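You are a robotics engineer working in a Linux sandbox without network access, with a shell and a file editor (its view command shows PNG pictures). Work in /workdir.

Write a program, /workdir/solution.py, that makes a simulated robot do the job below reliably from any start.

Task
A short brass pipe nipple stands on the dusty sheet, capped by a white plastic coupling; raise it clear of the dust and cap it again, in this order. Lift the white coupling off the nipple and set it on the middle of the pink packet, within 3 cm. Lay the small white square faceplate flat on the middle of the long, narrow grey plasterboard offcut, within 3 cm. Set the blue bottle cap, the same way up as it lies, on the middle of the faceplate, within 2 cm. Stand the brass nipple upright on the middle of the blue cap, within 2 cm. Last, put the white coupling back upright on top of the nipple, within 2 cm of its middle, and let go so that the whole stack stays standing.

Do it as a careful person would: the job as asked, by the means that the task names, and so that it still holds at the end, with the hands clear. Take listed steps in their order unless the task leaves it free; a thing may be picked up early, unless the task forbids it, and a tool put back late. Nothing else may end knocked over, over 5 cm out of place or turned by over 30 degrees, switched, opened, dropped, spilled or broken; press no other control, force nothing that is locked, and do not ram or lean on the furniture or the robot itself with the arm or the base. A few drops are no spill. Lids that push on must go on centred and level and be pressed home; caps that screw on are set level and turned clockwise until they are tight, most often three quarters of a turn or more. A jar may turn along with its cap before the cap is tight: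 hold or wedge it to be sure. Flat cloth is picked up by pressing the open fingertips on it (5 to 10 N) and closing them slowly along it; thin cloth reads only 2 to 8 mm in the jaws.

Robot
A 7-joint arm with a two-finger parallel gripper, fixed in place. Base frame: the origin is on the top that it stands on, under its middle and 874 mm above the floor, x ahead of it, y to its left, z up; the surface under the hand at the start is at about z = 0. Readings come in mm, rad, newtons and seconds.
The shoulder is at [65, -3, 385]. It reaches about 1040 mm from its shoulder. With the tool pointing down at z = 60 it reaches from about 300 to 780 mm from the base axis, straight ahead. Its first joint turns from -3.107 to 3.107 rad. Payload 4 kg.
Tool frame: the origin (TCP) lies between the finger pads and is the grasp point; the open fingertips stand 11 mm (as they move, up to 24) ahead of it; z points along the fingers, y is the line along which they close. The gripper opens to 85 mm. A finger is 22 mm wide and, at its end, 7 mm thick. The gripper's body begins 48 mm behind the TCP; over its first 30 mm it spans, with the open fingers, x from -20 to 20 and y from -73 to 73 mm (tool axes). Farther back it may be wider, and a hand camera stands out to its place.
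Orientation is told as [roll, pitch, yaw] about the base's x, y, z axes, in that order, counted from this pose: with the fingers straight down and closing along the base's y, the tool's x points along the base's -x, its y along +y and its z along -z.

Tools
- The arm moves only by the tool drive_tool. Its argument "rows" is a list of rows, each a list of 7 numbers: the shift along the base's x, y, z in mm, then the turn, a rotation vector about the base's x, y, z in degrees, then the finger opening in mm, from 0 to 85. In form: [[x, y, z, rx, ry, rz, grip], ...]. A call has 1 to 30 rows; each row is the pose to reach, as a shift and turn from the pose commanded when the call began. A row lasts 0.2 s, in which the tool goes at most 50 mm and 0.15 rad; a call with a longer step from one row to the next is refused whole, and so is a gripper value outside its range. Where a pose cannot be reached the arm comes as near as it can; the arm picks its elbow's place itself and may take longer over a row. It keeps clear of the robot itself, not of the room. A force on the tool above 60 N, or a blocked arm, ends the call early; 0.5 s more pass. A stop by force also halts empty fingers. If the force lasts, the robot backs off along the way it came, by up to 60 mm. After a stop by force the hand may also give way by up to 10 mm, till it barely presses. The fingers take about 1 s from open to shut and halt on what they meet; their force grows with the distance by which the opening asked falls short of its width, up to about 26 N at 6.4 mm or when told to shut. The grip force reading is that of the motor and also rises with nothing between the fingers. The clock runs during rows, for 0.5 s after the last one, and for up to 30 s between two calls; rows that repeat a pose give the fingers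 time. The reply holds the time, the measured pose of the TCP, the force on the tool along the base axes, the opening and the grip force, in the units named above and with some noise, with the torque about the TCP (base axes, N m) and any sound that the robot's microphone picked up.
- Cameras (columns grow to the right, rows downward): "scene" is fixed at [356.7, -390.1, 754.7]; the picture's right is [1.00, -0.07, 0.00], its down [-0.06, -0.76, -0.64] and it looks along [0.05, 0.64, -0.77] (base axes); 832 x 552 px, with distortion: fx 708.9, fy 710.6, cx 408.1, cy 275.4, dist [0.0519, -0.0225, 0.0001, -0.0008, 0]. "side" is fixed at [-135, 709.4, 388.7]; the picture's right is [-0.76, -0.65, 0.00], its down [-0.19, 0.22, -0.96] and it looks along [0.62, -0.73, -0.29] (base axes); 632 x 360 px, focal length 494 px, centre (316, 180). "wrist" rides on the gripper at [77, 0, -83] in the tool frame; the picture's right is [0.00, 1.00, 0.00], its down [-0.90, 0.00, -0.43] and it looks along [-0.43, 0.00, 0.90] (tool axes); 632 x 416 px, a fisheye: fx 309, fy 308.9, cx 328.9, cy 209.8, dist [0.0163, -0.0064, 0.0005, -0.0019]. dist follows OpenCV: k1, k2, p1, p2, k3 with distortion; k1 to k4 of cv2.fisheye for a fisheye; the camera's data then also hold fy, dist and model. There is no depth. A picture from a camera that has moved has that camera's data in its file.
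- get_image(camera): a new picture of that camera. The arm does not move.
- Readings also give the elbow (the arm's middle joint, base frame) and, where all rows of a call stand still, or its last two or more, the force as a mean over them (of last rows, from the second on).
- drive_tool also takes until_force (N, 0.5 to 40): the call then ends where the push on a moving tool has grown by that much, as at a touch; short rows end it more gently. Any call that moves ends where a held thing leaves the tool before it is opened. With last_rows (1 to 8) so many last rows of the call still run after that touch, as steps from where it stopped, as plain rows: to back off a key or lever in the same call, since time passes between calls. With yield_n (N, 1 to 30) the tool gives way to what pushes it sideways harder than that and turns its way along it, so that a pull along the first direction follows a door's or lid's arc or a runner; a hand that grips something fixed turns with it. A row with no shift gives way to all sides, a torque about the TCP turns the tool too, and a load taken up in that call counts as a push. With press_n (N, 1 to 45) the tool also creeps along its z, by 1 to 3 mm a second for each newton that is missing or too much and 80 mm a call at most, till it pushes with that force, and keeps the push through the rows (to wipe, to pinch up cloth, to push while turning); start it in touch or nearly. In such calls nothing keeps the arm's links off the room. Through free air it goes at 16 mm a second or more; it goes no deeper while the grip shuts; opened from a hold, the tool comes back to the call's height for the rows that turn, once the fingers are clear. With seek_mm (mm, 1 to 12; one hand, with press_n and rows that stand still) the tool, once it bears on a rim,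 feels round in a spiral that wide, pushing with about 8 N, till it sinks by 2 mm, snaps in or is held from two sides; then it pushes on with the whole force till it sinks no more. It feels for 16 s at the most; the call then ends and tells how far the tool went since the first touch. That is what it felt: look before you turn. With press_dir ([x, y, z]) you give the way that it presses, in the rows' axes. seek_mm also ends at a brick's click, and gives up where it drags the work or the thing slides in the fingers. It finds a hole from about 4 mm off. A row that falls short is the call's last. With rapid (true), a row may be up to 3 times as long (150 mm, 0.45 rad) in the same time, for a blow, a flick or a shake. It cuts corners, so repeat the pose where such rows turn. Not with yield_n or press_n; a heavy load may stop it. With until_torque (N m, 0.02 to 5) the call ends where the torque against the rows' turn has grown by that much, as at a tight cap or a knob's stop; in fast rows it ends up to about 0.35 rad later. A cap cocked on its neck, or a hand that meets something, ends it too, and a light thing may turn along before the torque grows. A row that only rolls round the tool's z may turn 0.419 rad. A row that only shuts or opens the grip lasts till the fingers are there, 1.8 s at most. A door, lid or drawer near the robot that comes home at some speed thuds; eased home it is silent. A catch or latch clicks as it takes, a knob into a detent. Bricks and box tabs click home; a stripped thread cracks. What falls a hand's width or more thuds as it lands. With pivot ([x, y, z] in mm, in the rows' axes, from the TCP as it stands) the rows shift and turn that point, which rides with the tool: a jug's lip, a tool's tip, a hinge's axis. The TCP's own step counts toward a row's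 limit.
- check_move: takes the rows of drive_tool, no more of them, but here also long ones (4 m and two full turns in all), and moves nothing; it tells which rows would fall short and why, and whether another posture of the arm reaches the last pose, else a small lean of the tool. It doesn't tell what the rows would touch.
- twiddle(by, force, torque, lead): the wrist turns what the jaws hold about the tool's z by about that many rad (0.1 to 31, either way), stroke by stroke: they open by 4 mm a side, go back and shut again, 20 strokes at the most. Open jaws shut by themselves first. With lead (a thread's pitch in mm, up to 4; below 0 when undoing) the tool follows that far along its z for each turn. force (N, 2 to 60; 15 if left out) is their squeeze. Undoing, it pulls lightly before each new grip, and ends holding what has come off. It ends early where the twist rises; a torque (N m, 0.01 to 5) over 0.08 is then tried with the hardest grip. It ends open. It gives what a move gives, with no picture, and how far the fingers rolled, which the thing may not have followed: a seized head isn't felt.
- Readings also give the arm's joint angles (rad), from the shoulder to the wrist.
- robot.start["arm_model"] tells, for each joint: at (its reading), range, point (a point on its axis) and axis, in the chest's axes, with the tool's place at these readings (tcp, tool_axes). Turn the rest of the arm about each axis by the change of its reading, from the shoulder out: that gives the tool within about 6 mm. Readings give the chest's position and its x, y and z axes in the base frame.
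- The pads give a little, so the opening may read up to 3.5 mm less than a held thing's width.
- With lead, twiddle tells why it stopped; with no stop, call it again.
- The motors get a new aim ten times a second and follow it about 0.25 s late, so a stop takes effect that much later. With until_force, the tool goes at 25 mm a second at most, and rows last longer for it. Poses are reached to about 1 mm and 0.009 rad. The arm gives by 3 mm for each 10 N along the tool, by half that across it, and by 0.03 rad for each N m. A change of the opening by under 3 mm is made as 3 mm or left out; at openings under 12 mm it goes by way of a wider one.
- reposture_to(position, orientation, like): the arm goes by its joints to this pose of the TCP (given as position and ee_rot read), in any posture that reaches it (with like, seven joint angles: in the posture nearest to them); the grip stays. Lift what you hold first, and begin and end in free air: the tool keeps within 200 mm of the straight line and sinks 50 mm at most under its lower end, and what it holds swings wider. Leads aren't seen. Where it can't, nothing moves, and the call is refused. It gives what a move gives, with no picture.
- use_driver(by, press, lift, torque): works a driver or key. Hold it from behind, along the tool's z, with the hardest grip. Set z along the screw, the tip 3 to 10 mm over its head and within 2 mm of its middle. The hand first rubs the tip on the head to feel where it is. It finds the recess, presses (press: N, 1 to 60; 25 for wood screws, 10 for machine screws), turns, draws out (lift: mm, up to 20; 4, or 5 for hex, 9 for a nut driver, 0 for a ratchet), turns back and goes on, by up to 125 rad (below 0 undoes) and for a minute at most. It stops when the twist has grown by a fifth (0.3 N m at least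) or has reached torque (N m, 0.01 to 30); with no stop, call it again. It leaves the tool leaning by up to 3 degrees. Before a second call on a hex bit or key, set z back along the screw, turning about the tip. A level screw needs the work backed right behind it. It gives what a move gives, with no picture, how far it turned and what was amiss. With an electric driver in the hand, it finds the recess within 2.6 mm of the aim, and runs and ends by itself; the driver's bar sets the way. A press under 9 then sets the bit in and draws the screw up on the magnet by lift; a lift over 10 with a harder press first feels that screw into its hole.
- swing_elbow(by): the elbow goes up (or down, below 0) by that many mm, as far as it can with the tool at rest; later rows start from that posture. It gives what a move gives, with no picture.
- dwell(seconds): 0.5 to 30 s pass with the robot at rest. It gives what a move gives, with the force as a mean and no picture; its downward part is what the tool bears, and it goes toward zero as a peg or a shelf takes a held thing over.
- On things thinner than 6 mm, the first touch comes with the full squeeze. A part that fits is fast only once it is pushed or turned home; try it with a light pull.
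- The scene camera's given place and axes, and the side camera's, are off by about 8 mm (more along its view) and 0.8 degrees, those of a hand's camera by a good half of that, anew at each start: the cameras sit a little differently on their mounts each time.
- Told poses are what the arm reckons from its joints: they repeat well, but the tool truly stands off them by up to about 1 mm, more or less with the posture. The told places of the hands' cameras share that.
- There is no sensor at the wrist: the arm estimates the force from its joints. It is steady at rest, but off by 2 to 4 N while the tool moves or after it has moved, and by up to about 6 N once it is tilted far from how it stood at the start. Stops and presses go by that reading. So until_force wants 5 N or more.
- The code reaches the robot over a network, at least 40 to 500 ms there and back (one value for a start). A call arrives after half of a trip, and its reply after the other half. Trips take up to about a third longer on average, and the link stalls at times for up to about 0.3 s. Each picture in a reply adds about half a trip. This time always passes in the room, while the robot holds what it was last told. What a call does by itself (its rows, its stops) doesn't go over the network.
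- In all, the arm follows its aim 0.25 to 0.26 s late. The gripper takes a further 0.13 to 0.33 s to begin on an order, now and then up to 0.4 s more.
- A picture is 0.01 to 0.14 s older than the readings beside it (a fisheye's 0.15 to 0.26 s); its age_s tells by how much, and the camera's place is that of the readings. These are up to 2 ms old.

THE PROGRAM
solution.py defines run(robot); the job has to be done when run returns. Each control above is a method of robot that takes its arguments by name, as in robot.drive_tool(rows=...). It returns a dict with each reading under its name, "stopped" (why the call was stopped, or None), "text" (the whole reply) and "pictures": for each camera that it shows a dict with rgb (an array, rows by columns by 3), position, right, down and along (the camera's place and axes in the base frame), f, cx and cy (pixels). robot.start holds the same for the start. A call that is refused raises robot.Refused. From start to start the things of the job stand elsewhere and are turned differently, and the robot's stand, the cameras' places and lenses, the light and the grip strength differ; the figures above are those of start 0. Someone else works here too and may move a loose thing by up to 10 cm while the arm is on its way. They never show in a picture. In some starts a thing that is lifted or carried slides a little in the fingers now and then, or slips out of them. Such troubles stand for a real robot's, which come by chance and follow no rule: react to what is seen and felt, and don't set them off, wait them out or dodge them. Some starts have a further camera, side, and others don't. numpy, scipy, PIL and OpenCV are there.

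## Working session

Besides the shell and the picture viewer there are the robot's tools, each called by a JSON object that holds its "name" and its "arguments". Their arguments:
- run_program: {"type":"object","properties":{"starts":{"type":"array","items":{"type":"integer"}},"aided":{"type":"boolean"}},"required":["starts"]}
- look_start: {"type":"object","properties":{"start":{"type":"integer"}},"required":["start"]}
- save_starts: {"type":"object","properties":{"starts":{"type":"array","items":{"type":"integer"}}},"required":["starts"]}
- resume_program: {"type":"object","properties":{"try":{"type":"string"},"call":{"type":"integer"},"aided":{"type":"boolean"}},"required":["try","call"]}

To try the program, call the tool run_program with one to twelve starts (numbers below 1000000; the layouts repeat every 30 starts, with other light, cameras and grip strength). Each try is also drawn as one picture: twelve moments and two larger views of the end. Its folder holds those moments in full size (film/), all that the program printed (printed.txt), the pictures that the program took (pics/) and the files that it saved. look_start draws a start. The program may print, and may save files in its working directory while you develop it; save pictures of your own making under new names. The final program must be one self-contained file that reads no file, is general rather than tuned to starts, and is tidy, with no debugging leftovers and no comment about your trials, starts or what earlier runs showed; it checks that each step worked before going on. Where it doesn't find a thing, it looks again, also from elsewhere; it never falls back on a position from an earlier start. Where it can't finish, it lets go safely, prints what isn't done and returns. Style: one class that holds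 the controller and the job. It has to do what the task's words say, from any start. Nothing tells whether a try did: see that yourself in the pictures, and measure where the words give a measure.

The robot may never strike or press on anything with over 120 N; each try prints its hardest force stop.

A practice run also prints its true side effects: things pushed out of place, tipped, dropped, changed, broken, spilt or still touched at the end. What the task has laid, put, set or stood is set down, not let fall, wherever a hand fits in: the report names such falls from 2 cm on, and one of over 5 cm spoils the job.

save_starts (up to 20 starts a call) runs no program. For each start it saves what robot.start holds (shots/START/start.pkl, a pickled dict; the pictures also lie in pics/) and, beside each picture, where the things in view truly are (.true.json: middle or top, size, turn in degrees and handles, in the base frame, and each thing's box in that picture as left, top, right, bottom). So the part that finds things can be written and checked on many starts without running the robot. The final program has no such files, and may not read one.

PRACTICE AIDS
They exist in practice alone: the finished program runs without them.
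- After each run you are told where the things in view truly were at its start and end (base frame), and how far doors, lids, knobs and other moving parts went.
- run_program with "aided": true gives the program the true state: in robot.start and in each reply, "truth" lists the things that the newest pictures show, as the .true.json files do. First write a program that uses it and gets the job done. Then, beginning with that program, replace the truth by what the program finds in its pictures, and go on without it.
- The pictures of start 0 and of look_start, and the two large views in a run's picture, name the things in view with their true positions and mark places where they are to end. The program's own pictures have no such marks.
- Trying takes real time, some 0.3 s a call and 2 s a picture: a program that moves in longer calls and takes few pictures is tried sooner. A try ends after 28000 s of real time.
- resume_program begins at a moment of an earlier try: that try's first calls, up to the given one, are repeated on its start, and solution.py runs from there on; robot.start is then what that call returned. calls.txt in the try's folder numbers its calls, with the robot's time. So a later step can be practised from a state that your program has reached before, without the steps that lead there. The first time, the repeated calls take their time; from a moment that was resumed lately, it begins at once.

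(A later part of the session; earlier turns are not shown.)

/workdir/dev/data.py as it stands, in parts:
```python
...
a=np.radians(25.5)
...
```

```bash
cd /workdir; grep " mount " runs/015_start150/out.txt | cut -c1-260; grep -E "spot|hold" runs/015_start150/out.txt | cut -c1-100 | head -24; for s in 151 153 159; do echo == $s; grep -v drive runs/015_start$s/out.txt | grep -B5 -A5 "reach_for False" | grep -E "spot|False|find" | cut -c1-110; done
```

```text
  34.5 mount [-72.99 2.57 85.73] [0.54 -0.16 -0.53] 0f:0.80 0o:0.70 1f:0.71 1o:0.60 1c:0.17 2f:0.14 2o:0.46 2c:0.20 3f:0.34 3o:0.31 4f:0.31 4o:0.37 4c:0.59 5f:0.29 5o:0.38 6f:0.24 6o:0.44
  43.0    spot 7 coupling [751.1 219.1 44.0] yaw 0.0 tilt 0 score 0.97 vis 1.00  0.0s
  47.0    spot 8 coupling [751.0 219.2 44.0] yaw -1.2 tilt 0 score 0.95 vis 1.00  0.0s
  50.2    spot 9 coupling [751.1 218.9 44.0] yaw -0.4 tilt 0 score 0.82 vis 1.00  0.0s
  55.4    hold 10 coupling [-1.25 -0.29 -8.28] tilt 3.7 score 0.92 
  61.3    hold 11 coupling [-1.14 -0.27 -8.39] tilt 3.7 score 0.89 
  61.3    spot 11 packet [639.8 7.5 10.0] yaw 44.9 tilt 0 score 0.90 vis 0.55  0.0s
  63.4    hold 12 coupling [-1.15 -0.28 -8.36] tilt 3.7 score 0.82 
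  63.4    spot 12 packet [639.5 7.9 10.0] yaw 44.6 tilt 0 score 0.89 vis 0.56  0.0s
  67.7    hold 13 coupling [-0.58 -0.31 -8.94] tilt 3.7 score 0.72 
  72.6    spot 14 coupling [640.2 7.2 39.0] yaw -135.5 tilt 0 score 0.93 vis 1.00  0.0s
  72.6    spot 14 packet [639.2 7.7 10.0] yaw 44.7 tilt 0 score 0.95 vis 1.00  0.0s
  78.1    spot 15 faceplate [366.6 27.0 4.5] yaw 18.6 tilt 0 score 1.00 vis 1.00  0.0s
  82.2    spot 16 faceplate [366.2 27.1 4.5] yaw 18.6 tilt 0 score 0.91 vis 1.00  0.0s
  86.0    spot 17 faceplate [365.9 27.2 4.5] yaw 18.7 tilt 0 score 0.87 vis 0.85  0.0s
  89.6    hold 18 faceplate [-0.16 -0.32 -8.46] tilt 0.1 score 0.90 
  94.0    hold 19 faceplate [-0.14 -0.37 -8.45] tilt 0.1 score 0.90 
  94.0    spot 19 offcut [327.1 143.9 6.2] yaw 11.2 tilt 0 score 0.99 vis 0.51  0.0s
  96.1    hold 20 faceplate [-0.15 -0.36 -8.44] tilt 0.1 score 0.91 
  96.1    spot 20 offcut [326.8 144.0 6.2] yaw 11.1 tilt 0 score 0.92 vis 0.56  0.0s
 100.3    hold 21 faceplate [-0.14 -0.35 -8.45] tilt 0.1 score 0.90 
 104.0    spot 22 faceplate [328.1 144.8 17.0] yaw -169.0 tilt 0 score 0.99 vis 1.00  0.0s
 104.0    spot 22 offcut [327.0 143.8 6.2] yaw 11.1 tilt 0 score 0.97 vis 0.61  0.0s
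 109.5    spot 23 cap [669.1 186.3 9.0] yaw -1.0 tilt 0 score 1.00 vis 1.00  0.0s
 113.7    spot 24 cap [668.9 186.1 9.0] yaw -0.8 tilt 0 score 0.96 vis 1.00  0.0s
== 151
 103.7    spot 23 cap [650.0 97.8 9.0] yaw -1.8 tilt 0 score 0.97 vis 1.00  0.0s
 107.3    spot 24 cap [701.7 81.5 9.0] yaw -1.3 tilt 0 score 0.94 vis 0.82  0.0s
 107.3 ! reach_for False
 112.4    spot 25 cap [700.8 81.6 9.0] yaw -2.6 tilt 0 score 0.98 vis 1.00  0.0s
 116.5    spot 26 cap [701.0 81.6 9.0] yaw -4.9 tilt 0 score 0.91 vis 1.00  0.0s
== 153
  69.0    spot 14 packet [575.6 -46.4 10.0] yaw 86.0 tilt 0 score 0.96 vis 1.00  0.0s
  75.1    spot 15 faceplate [394.9 37.0 4.5] yaw 69.1 tilt 0 score 1.00 vis 1.00  0.0s
  75.1 ! reach_for False
  80.7    spot 16 faceplate [395.7 36.2 4.5] yaw 68.9 tilt 0 score 1.00 vis 1.00  0.0s
  85.0    spot 17 faceplate [395.4 35.9 4.5] yaw 69.1 tilt 0 score 0.99 vis 1.00  0.0s
== 159
  67.3    spot 15 faceplate [399.1 -52.0 4.5] yaw 9.5 tilt 0 score 1.00 vis 1.00  0.0s
  71.1    spot 16 faceplate NONE None 0.1s
  71.1 ! reach_for False
  72.2 # find faceplate
  79.6    spot 18 faceplate [340.0 -9.0 4.5] yaw -0.7 tilt 0 score 1.00 vis 1.00  0.0s
```

View /workdir/runs/015_start159/film.png

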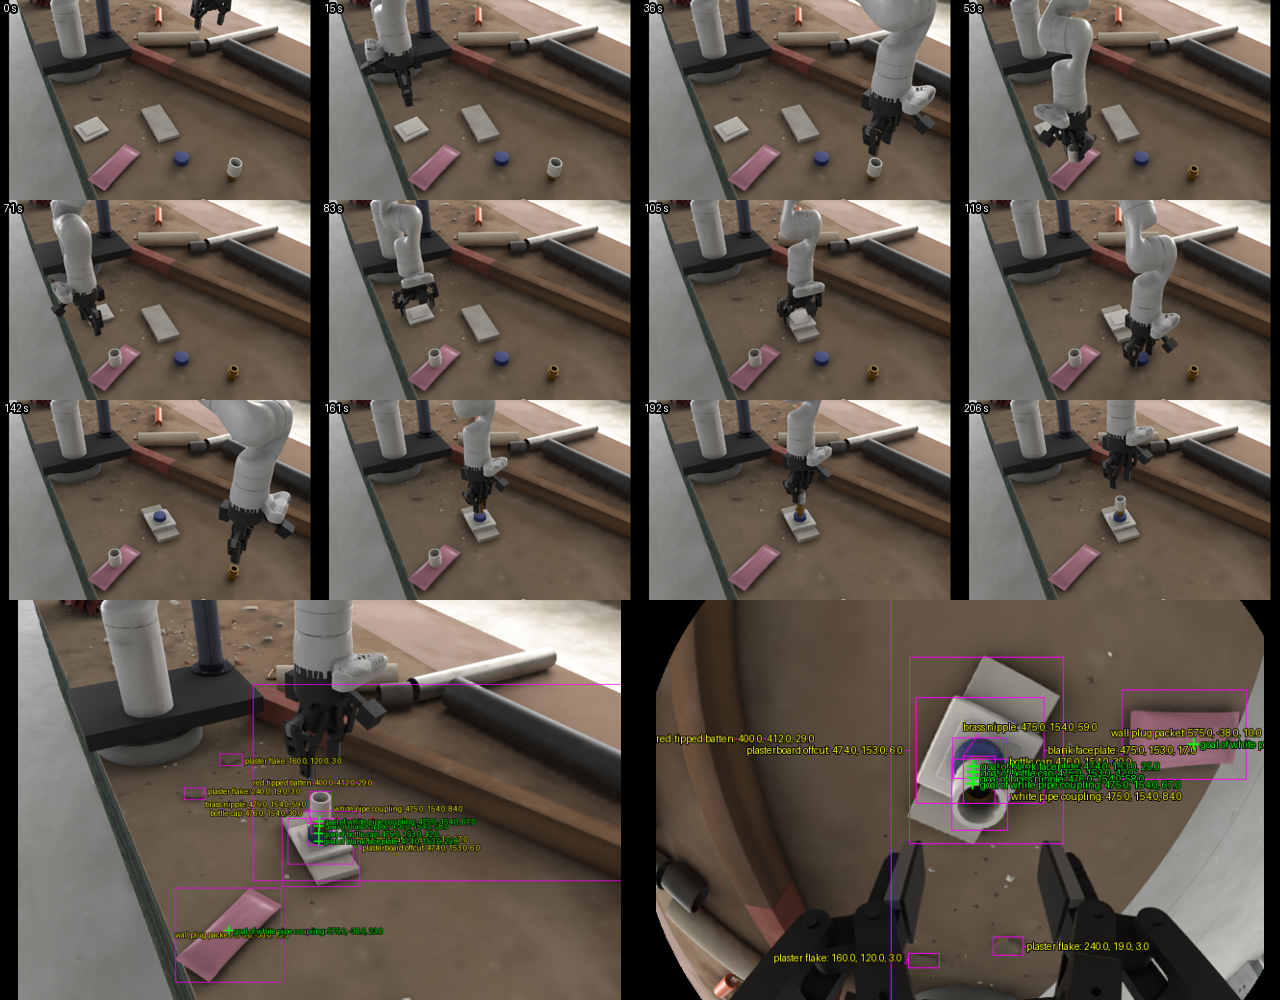

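```bash
cd /workdir; cp dev/main.py dev/main_v4.py; cp dev/main.py solution.py; python3 -c "import solution"; grep -nE "open\(|pickle|truth|imwrite|\.save|time\.|start [0-9]|trial" solution.py; grep -n "print(" solution.py; grep -n "^class " solution.py; python3 - <<'E'
import ast,re
src=open('/workdir/solution.py').read(); t=ast.parse(src)
names=[n.name for n in ast.walk(t) if isinstance(n,ast.FunctionDef)]+[x.id for n in t.body if isinstance(n,ast.Assign) for tg in n.targets for x in ast.walk(tg) if isinstance(x,ast.Name)]+[a.asname or a.name for n in t.body if isinstance(n,(ast.Import,ast.ImportFrom)) for a in n.names]
print('unused:',[n for n in names if len(re.findall(r'\b'+n+r'\b',src))<2], 'lines',src.count('\n'))
E
md5sum solution.py
```

```text
609:            print(f"The arm stays as it is: {refusal}")
1172:                print(f"Trying again: {error}.")
1187:            print(f"While letting go: {error}.")
1193:            print(f"Giving up: {error}.")
1197:            print(f"Not done: {'; '.join(steps)}.")
1199:            print("Done: the stack stands, with the coupling back on the nipple.")
401:class Stacker:
unused: ['__init__'] lines 1203
06a264ff5bc74d6a51cd8b7a390bb609  solution.py
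```

{"name": "run_program", "arguments": {"starts": [161,162,163,164,165,166,167,168,169,170,171,172]}}

```text
start 161: the program ran to its end; ended at 223 s after 135 calls; force stops 0; side effects: none; picture: runs/016_start161/film.png
truly, at the start (base frame, mm): white pipe coupling middle [750.0, 220.0, 44.0], turned 180.0 degrees; wall plug packet middle [565.0, -37.0, 10.0], turned -166.0 degrees; blank faceplate middle [418.0, -2.0, 5.0], turned 55.0 degrees; plasterboard offcut middle [405.0, 157.0, 6.0], turned 174.0 degrees; bottle cap middle [722.0, 109.0, 9.0], turned 35.0 degrees; brass nipple middle [750.0, 220.0, 20.0], turned 180.0 degrees; red-tipped batten middle [400.0, 413.0, 29.0], turned -159.0 degrees; black pipe socket middle [123.0, 545.0, 29.0], turned 180.0 degrees; plaster flake middle [160.0, 120.0, 3.0], turned -71.0 degrees
truly, at the end (base frame, mm): white pipe coupling middle [407.0, 157.0, 84.0], turned 115.0 degrees; wall plug packet middle [565.0, -37.0, 10.0], turned -167.0 degrees; blank faceplate middle [406.0, 157.0, 17.0], turned 84.0 degrees; plasterboard offcut middle [405.0, 157.0, 6.0], turned 175.0 degrees; bottle cap middle [407.0, 157.0, 30.0], turned 47.0 degrees; brass nipple middle [407.0, 157.0, 59.0], turned -156.0 degrees; plaster flake middle [240.0, 19.0, 3.0], turned -113.0 degrees; red-tipped batten middle [400.0, 413.0, 29.0], turned -159.0 degrees; plaster flake middle [160.0, 120.0, 3.0], turned -71.0 degrees
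Done: the stack stands, with the coupling back on the nipple.

start 162: the program ran to its end; ended at 247 s after 128 calls; force stops 0; side effects: none; picture: runs/016_start162/film.png
truly, at the start (base frame, mm): white pipe coupling middle [750.0, 220.0, 44.0], turned 180.0 degrees; wall plug packet middle [430.0, 72.0, 10.0], turned 95.0 degrees; blank faceplate middle [594.0, 22.0, 5.0], turned -33.0 degrees; plasterboard offcut middle [480.0, 220.0, 6.0], turned 180.0 degrees; bottle cap middle [680.0, 185.0, 9.0], turned -164.0 degrees; brass nipple middle [750.0, 220.0, 20.0], turned 180.0 degrees; red-tipped batten middle [400.0, 412.0, 29.0], turned -159.0 degrees; plaster flake middle [240.0, 19.0, 3.0], turned -113.0 degrees; work gloves middle [903.0, 40.0, 13.0], turned 0.0 degrees
truly, at the end (base frame, mm): white pipe coupling middle [480.0, 220.0, 84.0], turned -165.0 degrees; wall plug packet middle [430.0, 72.0, 10.0], turned 95.0 degrees; blank faceplate middle [481.0, 220.0, 17.0], turned 0.0 degrees; plasterboard offcut middle [480.0, 220.0, 6.0], turned 180.0 degrees; bottle cap middle [481.0, 221.0, 30.0], turned -148.0 degrees; brass nipple middle [480.0, 221.0, 59.0], turned -150.0 degrees; red-tipped batten middle [400.0, 412.0, 29.0], turned -159.0 degrees; plaster flake middle [240.0, 19.0, 3.0], turned -113.0 degrees; plaster flake middle [160.0, 120.0, 3.0], turned -71.0 degrees
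truly, parts that move: moisture meter switch turns from 0 (shut) to 90 (open) degrees: 0 at the start, 0 to 0 on the way, 0 at the end
Done: the stack stands, with the coupling back on the nipple.

start 163: the program ran to its end; ended at 222 s after 132 calls; force stops 0; side effects: none; picture: runs/016_start163/film.png
truly, at the start (base frame, mm): white pipe coupling middle [750.0, 220.0, 44.0], turned 180.0 degrees; wall plug packet middle [669.0, -31.0, 10.0], turned 58.0 degrees; blank faceplate middle [435.0, 10.0, 5.0], turned -13.0 degrees; plasterboard offcut middle [423.0, 154.0, 6.0], turned -157.0 degrees; bottle cap middle [680.0, 191.0, 9.0], turned -9.0 degrees; brass nipple middle [750.0, 220.0, 20.0], turned 180.0 degrees; red-tipped batten middle [400.0, 412.0, 29.0], turned -159.0 degrees; black pipe socket middle [124.0, 545.0, 29.0], turned 180.0 degrees; black waste pipe middle [423.0, 697.0, 36.0], turned 180.0 degrees; plaster flake middle [160.0, 120.0, 3.0], turned -71.0 degrees
truly, at the end (base frame, mm): white pipe coupling middle [425.0, 155.0, 84.0], turned 164.0 degrees; wall plug packet middle [669.0, -31.0, 10.0], turned 59.0 degrees; blank faceplate middle [424.0, 155.0, 17.0], turned 23.0 degrees; plasterboard offcut middle [423.0, 154.0, 6.0], turned -157.0 degrees; bottle cap middle [426.0, 156.0, 30.0], turned -1.0 degrees; brass nipple middle [426.0, 156.0, 59.0], turned -158.0 degrees; plaster flake middle [240.0, 19.0, 3.0], turned -113.0 degrees; red-tipped batten middle [400.0, 412.0, 29.0], turned -159.0 degrees; plaster flake middle [160.0, 120.0, 3.0], turned -71.0 degrees
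Done: the stack stands, with the coupling back on the nipple.

start 164: the program ran to its end; ended at 220 s after 134 calls; force stops 0; side effects: none; picture: runs/016_start164/film.png
truly, at the start (base frame, mm): white pipe coupling middle [700.0, 220.0, 44.0], turned 180.0 degrees; wall plug packet middle [468.0, 87.0, 10.0], turned -96.0 degrees; blank faceplate middle [403.0, -42.0, 5.0], turned 81.0 degrees; plasterboard offcut middle [430.0, 220.0, 6.0], turned 180.0 degrees; bottle cap middle [630.0, 195.0, 9.0], turned -173.0 degrees; brass nipple middle [700.0, 220.0, 20.0], turned 180.0 degrees; plaster flake middle [190.0, 19.0, 3.0], turned -113.0 degrees; red-tipped batten middle [350.0, 412.0, 29.0], turned -159.0 degrees; plaster flake middle [110.0, 120.0, 3.0], turned -71.0 degrees
truly, at the end (base frame, mm): white pipe coupling middle [429.0, 221.0, 84.0], turned 175.0 degrees; wall plug packet middle [468.0, 87.0, 10.0], turned -96.0 degrees; blank faceplate middle [430.0, 220.0, 17.0], turned 0.0 degrees; plasterboard offcut middle [430.0, 220.0, 6.0], turned 180.0 degrees; bottle cap middle [431.0, 221.0, 30.0], turned -157.0 degrees; brass nipple middle [430.0, 221.0, 59.0], turned -149.0 degrees; red-tipped batten middle [350.0, 412.0, 29.0], turned -159.0 degrees; plaster flake middle [190.0, 19.0, 3.0], turned -113.0 degrees; plaster flake middle [110.0, 120.0, 3.0], turned -71.0 degrees
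truly, parts that move: moisture meter switch turns from 0 (shut) to 90 (open) degrees: 0 at the start, 0 to 0 on the way, 0 at the end; drywall screw gun clutch ring turns from 0 (shut) to 360 (open) degrees: 0 at the start, 0 to 0 on the way, 0 at the end; far right hatch screw slides from 0 (shut) to 16 (open) mm: 0 at the start, 0 to 0 on the way, 0 at the end
Done: the stack stands, with the coupling back on the nipple.

start 165: the program ran to its end; ended at 204 s after 127 calls; force stops 0; side effects: none; picture: runs/016_start165/film.png
truly, at the start (base frame, mm): white pipe coupling middle [750.0, 220.0, 44.0], turned 180.0 degrees; wall plug packet middle [625.0, 26.0, 10.0], turned 28.0 degrees; blank faceplate middle [411.0, -8.0, 5.0], turned 97.0 degrees; plasterboard offcut middle [480.0, 220.0, 6.0], turned 180.0 degrees; bottle cap middle [691.0, 151.0, 9.0], turned -51.0 degrees; brass nipple middle [750.0, 220.0, 20.0], turned 180.0 degrees
truly, at the end (base frame, mm): white pipe coupling middle [481.0, 220.0, 84.0], turned 134.0 degrees; wall plug packet middle [625.0, 26.0, 10.0], turned 28.0 degrees; blank faceplate middle [480.0, 220.0, 17.0], turned 90.0 degrees; plasterboard offcut middle [480.0, 220.0, 6.0], turned -180.0 degrees; bottle cap middle [481.0, 220.0, 30.0], turned -36.0 degrees; brass nipple middle [481.0, 220.0, 59.0], turned -150.0 degrees; red-tipped batten middle [400.0, 413.0, 29.0], turned -159.0 degrees; plaster flake middle [240.0, 19.0, 3.0], turned -113.0 degrees; plaster flake middle [160.0, 120.0, 3.0], turned -71.0 degrees
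Done: the stack stands, with the coupling back on the nipple.

start 166: the program ran to its end; ended at 250 s after 156 calls; force stops 0; side effects: none; picture: runs/016_start166/film.png
truly, at the start (base frame, mm): white pipe coupling middle [750.0, 220.0, 44.0], turned 180.0 degrees; wall plug packet middle [635.0, -34.0, 10.0], turned -58.0 degrees; blank faceplate middle [396.0, -61.0, 5.0], turned 91.0 degrees; plasterboard offcut middle [362.0, 123.0, 6.0], turned 107.0 degrees; bottle cap middle [665.0, 102.0, 9.0], turned -37.0 degrees; brass nipple middle [750.0, 220.0, 20.0], turned 180.0 degrees; red-tipped batten middle [400.0, 412.0, 29.0], turned -159.0 degrees; plaster flake middle [160.0, 120.0, 3.0], turned -71.0 degrees; plaster flake middle [240.0, 19.0, 3.0], turned -113.0 degrees; black pipe socket middle [124.0, 545.0, 29.0], turned 180.0 degrees
truly, at the end (base frame, mm): white pipe coupling middle [364.0, 124.0, 84.0], turned -135.0 degrees; wall plug packet middle [635.0, -34.0, 10.0], turned -58.0 degrees; blank faceplate middle [362.0, 124.0, 17.0], turned -163.0 degrees; plasterboard offcut middle [362.0, 123.0, 6.0], turned 107.0 degrees; bottle cap middle [364.0, 124.0, 30.0], turned -35.0 degrees; brass nipple middle [364.0, 125.0, 59.0], turned -163.0 degrees; plaster flake middle [240.0, 19.0, 3.0], turned -113.0 degrees; plaster flake middle [160.0, 120.0, 3.0], turned -71.0 degrees; red-tipped batten middle [400.0, 412.0, 29.0], turned -159.0 degrees
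truly, parts that move: moisture meter switch turns from 0 (shut) to 90 (open) degrees: 0 at the start, 0 to 0 on the way, 0 at the end
Trying again: the faceplate slipped out of the fingers.
Done: the stack stands, with the coupling back on the nipple.

start 167: the program ran to its end; ended at 201 s after 127 calls; force stops 0; side effects: none; picture: runs/016_start167/film.png
truly, at the start (base frame, mm): white pipe coupling middle [750.0, 220.0, 44.0], turned 180.0 degrees; wall plug packet middle [653.0, -10.0, 10.0], turned 25.0 degrees; blank faceplate middle [372.0, -66.0, 5.0], turned 61.0 degrees; plasterboard offcut middle [366.0, 124.0, 6.0], turned -43.0 degrees; bottle cap middle [529.0, 70.0, 9.0], turned -63.0 degrees; brass nipple middle [750.0, 220.0, 20.0], turned 180.0 degrees; red-tipped batten middle [400.0, 412.0, 29.0], turned -159.0 degrees; plaster flake middle [160.0, 120.0, 3.0], turned -71.0 degrees; plaster flake middle [240.0, 19.0, 3.0], turned -113.0 degrees; black pipe socket middle [124.0, 545.0, 29.0], turned 180.0 degrees
truly, at the end (base frame, mm): white pipe coupling middle [366.0, 124.0, 84.0], turned 124.0 degrees; wall plug packet middle [653.0, -10.0, 10.0], turned 25.0 degrees; blank faceplate middle [366.0, 123.0, 17.0], turned 47.0 degrees; plasterboard offcut middle [366.0, 124.0, 6.0], turned -43.0 degrees; bottle cap middle [367.0, 124.0, 30.0], turned -60.0 degrees; brass nipple middle [366.0, 124.0, 59.0], turned -163.0 degrees; plaster flake middle [240.0, 19.0, 3.0], turned -113.0 degrees; plaster flake middle [160.0, 120.0, 3.0], turned -71.0 degrees; red-tipped batten middle [400.0, 412.0, 29.0], turned -159.0 degrees
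truly, parts that move: moisture meter switch turns from 0 (shut) to 90 (open) degrees: 0 at the start, 0 to 0 on the way, 0 at the end; drywall screw gun clutch ring turns from 0 (shut) to 360 (open) degrees: 0 at the start, 0 to 0 on the way, 0 at the end; far right hatch screw slides from 0 (shut) to 16 (open) mm: 0 at the start, 0 to 0 on the way, 0 at the end
Done: the stack stands, with the coupling back on the nipple.

start 168: the program ran to its end; ended at 206 s after 129 calls; force stops 0; side effects: none; picture: runs/016_start168/film.png
truly, at the start (base frame, mm): white pipe coupling middle [700.0, 220.0, 44.0], turned 180.0 degrees; wall plug packet middle [529.0, 19.0, 10.0], turned -173.0 degrees; blank faceplate middle [395.0, 47.0, 5.0], turned -126.0 degrees; plasterboard offcut middle [430.0, 220.0, 6.0], turned 180.0 degrees; bottle cap middle [632.0, 135.0, 9.0], turned 77.0 degrees; brass nipple middle [700.0, 220.0, 20.0], turned 180.0 degrees
truly, at the end (base frame, mm): white pipe coupling middle [431.0, 220.0, 84.0], turned 105.0 degrees; wall plug packet middle [529.0, 19.0, 10.0], turned -173.0 degrees; blank faceplate middle [431.0, 220.0, 17.0], turned -90.0 degrees; plasterboard offcut middle [430.0, 220.0, 6.0], turned 180.0 degrees; bottle cap middle [431.0, 221.0, 30.0], turned 92.0 degrees; brass nipple middle [431.0, 221.0, 59.0], turned -150.0 degrees; red-tipped batten middle [350.0, 412.0, 29.0], turned -159.0 degrees; plaster flake middle [190.0, 19.0, 3.0], turned -113.0 degrees; plaster flake middle [110.0, 120.0, 3.0], turned -71.0 degrees
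truly, parts that move: moisture meter switch turns from 0 (shut) to 90 (open) degrees: 0 at the start, 0 to 0 on the way, 0 at the end
Done: the stack stands, with the coupling back on the nipple.

start 169: the program ran to its end; ended at 213 s after 127 calls; force stops 0; side effects: none; picture: runs/016_start169/film.png
truly, at the start (base frame, mm): white pipe coupling middle [750.0, 220.0, 44.0], turned 180.0 degrees; wall plug packet middle [469.0, -36.0, 10.0], turned 38.0 degrees; blank faceplate middle [298.0, 171.0, 5.0], turned 96.0 degrees; plasterboard offcut middle [494.0, 126.0, 6.0], turned 177.0 degrees; bottle cap middle [679.0, 156.0, 9.0], turned 30.0 degrees; brass nipple middle [750.0, 220.0, 20.0], turned 180.0 degrees; red-tipped batten middle [400.0, 412.0, 29.0], turned -159.0 degrees; black pipe socket middle [124.0, 545.0, 29.0], turned 180.0 degrees; black waste pipe middle [423.0, 697.0, 36.0], turned 180.0 degrees
truly, at the end (base frame, mm): white pipe coupling middle [495.0, 126.0, 84.0], turned 133.0 degrees; wall plug packet middle [469.0, -36.0, 10.0], turned 38.0 degrees; blank faceplate middle [495.0, 126.0, 17.0], turned 87.0 degrees; plasterboard offcut middle [494.0, 126.0, 6.0], turned 177.0 degrees; bottle cap middle [495.0, 126.0, 30.0], turned 27.0 degrees; brass nipple middle [495.0, 126.0, 59.0], turned -168.0 degrees; plaster flake middle [240.0, 19.0, 3.0], turned -113.0 degrees; red-tipped batten middle [400.0, 412.0, 29.0], turned -159.0 degrees; plaster flake middle [160.0, 120.0, 3.0], turned -71.0 degrees; work gloves middle [903.0, 40.0, 13.0], turned 0.0 degrees
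Done: the stack stands, with the coupling back on the nipple.

start 170: the program ran to its end; ended at 221 s after 135 calls; force stops 0; side effects: none; picture: runs/016_start170/film.png
truly, at the start (base frame, mm): white pipe coupling middle [750.0, 220.0, 44.0], turned 180.0 degrees; wall plug packet middle [499.0, -51.0, 10.0], turned -133.0 degrees; blank faceplate middle [359.0, -58.0, 5.0], turned 91.0 degrees; plasterboard offcut middle [485.0, 147.0, 6.0], turned 17.0 degrees; bottle cap middle [706.0, 170.0, 9.0], turned -100.0 degrees; brass nipple middle [750.0, 220.0, 20.0], turned 180.0 degrees; plaster flake middle [240.0, 19.0, 3.0], turned -113.0 degrees
truly, at the end (base frame, mm): white pipe coupling middle [487.0, 149.0, 84.0], turned 160.0 degrees; wall plug packet middle [499.0, -51.0, 10.0], turned -133.0 degrees; blank faceplate middle [486.0, 148.0, 17.0], turned -164.0 degrees; plasterboard offcut middle [485.0, 147.0, 6.0], turned 17.0 degrees; bottle cap middle [487.0, 149.0, 30.0], turned -99.0 degrees; brass nipple middle [487.0, 149.0, 59.0], turned -164.0 degrees; red-tipped batten middle [400.0, 412.0, 29.0], turned -159.0 degrees; plaster flake middle [240.0, 19.0, 3.0], turned -113.0 degrees; plaster flake middle [160.0, 120.0, 3.0], turned -71.0 degrees
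Done: the stack stands, with the coupling back on the nipple.

start 171: the program ran to its end; ended at 218 s after 136 calls; force stops 0; side effects: none; picture: runs/016_start171/film.png
truly, at the start (base frame, mm): white pipe coupling middle [750.0, 220.0, 44.0], turned 180.0 degrees; wall plug packet middle [666.0, -11.0, 10.0], turned -31.0 degrees; blank faceplate middle [376.0, -3.0, 5.0], turned 140.0 degrees; plasterboard offcut middle [324.0, 128.0, 6.0], turned -9.0 degrees; bottle cap middle [733.0, 167.0, 9.0], turned -62.0 degrees; brass nipple middle [750.0, 220.0, 20.0], turned 180.0 degrees; plaster flake middle [240.0, 19.0, 3.0], turned -113.0 degrees; plaster flake middle [160.0, 120.0, 3.0], turned -71.0 degrees; red-tipped batten middle [400.0, 412.0, 29.0], turned -159.0 degrees
truly, at the end (base frame, mm): white pipe coupling middle [325.0, 128.0, 84.0], turned -69.0 degrees; wall plug packet middle [666.0, -11.0, 10.0], turned -31.0 degrees; blank faceplate middle [324.0, 128.0, 17.0], turned 81.0 degrees; plasterboard offcut middle [324.0, 128.0, 6.0], turned -9.0 degrees; bottle cap middle [326.0, 129.0, 30.0], turned -41.0 degrees; brass nipple middle [326.0, 129.0, 59.0], turned 141.0 degrees; plaster flake middle [240.0, 19.0, 3.0], turned -113.0 degrees; plaster flake middle [160.0, 120.0, 3.0], turned -71.0 degrees; red-tipped batten middle [400.0, 412.0, 29.0], turned -159.0 degrees
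truly, parts that move: moisture meter switch turns from 0 (shut) to 90 (open) degrees: 0 at the start, 0 to 0 on the way, 0 at the end
Done: the stack stands, with the coupling back on the nipple.

start 172: the program ran to its end; ended at 233 s after 127 calls; force stops 0; side effects: none; picture: runs/016_start172/film.png
truly, at the start (base frame, mm): white pipe coupling middle [700.0, 220.0, 44.0], turned 180.0 degrees; wall plug packet middle [624.0, -8.0, 10.0], turned -35.0 degrees; blank faceplate middle [409.0, -69.0, 5.0], turned 57.0 degrees; plasterboard offcut middle [372.0, 124.0, 6.0], turned -71.0 degrees; bottle cap middle [626.0, 131.0, 9.0], turned -179.0 degrees; brass nipple middle [700.0, 220.0, 20.0], turned 180.0 degrees; work gloves middle [853.0, 40.0, 13.0], turned 0.0 degrees
truly, at the end (base frame, mm): white pipe coupling middle [372.0, 124.0, 84.0], turned -116.0 degrees; wall plug packet middle [624.0, -8.0, 10.0], turned -35.0 degrees; blank faceplate middle [372.0, 124.0, 17.0], turned 19.0 degrees; plasterboard offcut middle [372.0, 124.0, 6.0], turned -71.0 degrees; bottle cap middle [372.0, 123.0, 30.0], turned -174.0 degrees; brass nipple middle [372.0, 124.0, 59.0], turned -161.0 degrees; plaster flake middle [190.0, 19.0, 3.0], turned -113.0 degrees; plaster flake middle [110.0, 120.0, 3.0], turned -71.0 degrees; red-tipped batten middle [350.0, 412.0, 29.0], turned -159.0 degrees
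Done: the stack stands, with the coupling back on the nipple.
```

View /workdir/runs/016_start166/film.png

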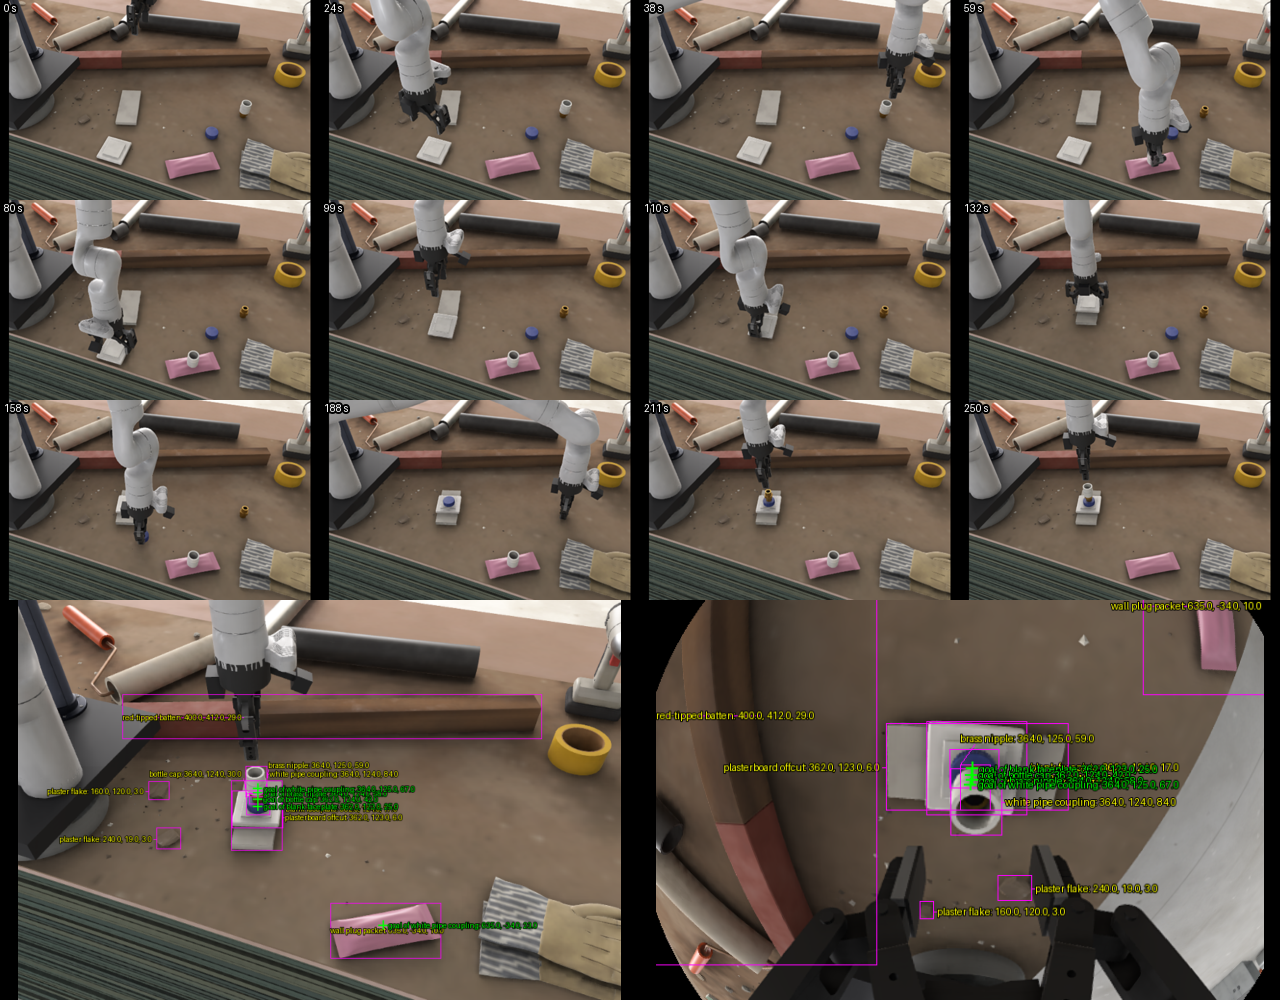

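```bash
cd /workdir; sed -n 44,72p runs/016_start166/calls.txt | cut -c1-170; ls runs/016_start166/pics | tr '\n' ' ' | cut -c1-700
```

```text
44 80.0 s drive_tool
45 81.0 s drive_tool
46 82.0 s drive_tool
47 84.7 s drive_tool
48 85.7 s drive_tool
49 85.8 s get_image
50 87.7 s drive_tool
51 89.2 s drive_tool
52 89.3 s get_image
53 91.5 s drive_tool
54 93.3 s drive_tool
55 94.9 s drive_tool
56 98.9 s drive_tool
57 99.0 s get_image
58 101.0 s drive_tool
59 101.1 s get_image
60 102.9 s drive_tool
61 104.9 s drive_tool
62 105.0 s get_image
63 106.9 s drive_tool
64 109.3 s drive_tool
65 109.3 s get_image
66 110.4 s drive_tool
67 111.4 s drive_tool
68 112.4 s drive_tool
69 113.4 s drive_tool
70 114.4 s drive_tool
71 117.0 s drive_tool
72 118.2 s drive_tool
000_scene.json 000_scene.png 000_side.json 000_side.png 000_wrist.json 000_wrist.png 002_wrist.json 002_wrist.png 006_wrist.json 006_wrist.png 009_wrist.json 009_wrist.png 011_wrist.json 011_wrist.png 014_wrist.json 014_wrist.png 016_wrist.json 016_wrist.png 019_wrist.json 019_wrist.png 023_wrist.json 023_wrist.png 026_wrist.json 026_wrist.png 029_wrist.json 029_wrist.png 032_wrist.json 032_wrist.png 036_wrist.json 036_wrist.png 039_wrist.json 039_wrist.png 042_wrist.json 042_wrist.png 046_wrist.json 046_wrist.png 050_wrist.json 050_wrist.png 053_wrist.json 053_wrist.png 061_wrist.json 061_wrist.png 064_wrist.json 064_wrist.png 071_wrist.json 071_wrist.png 073_wrist.json 073_wrist.png 077_wr
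```

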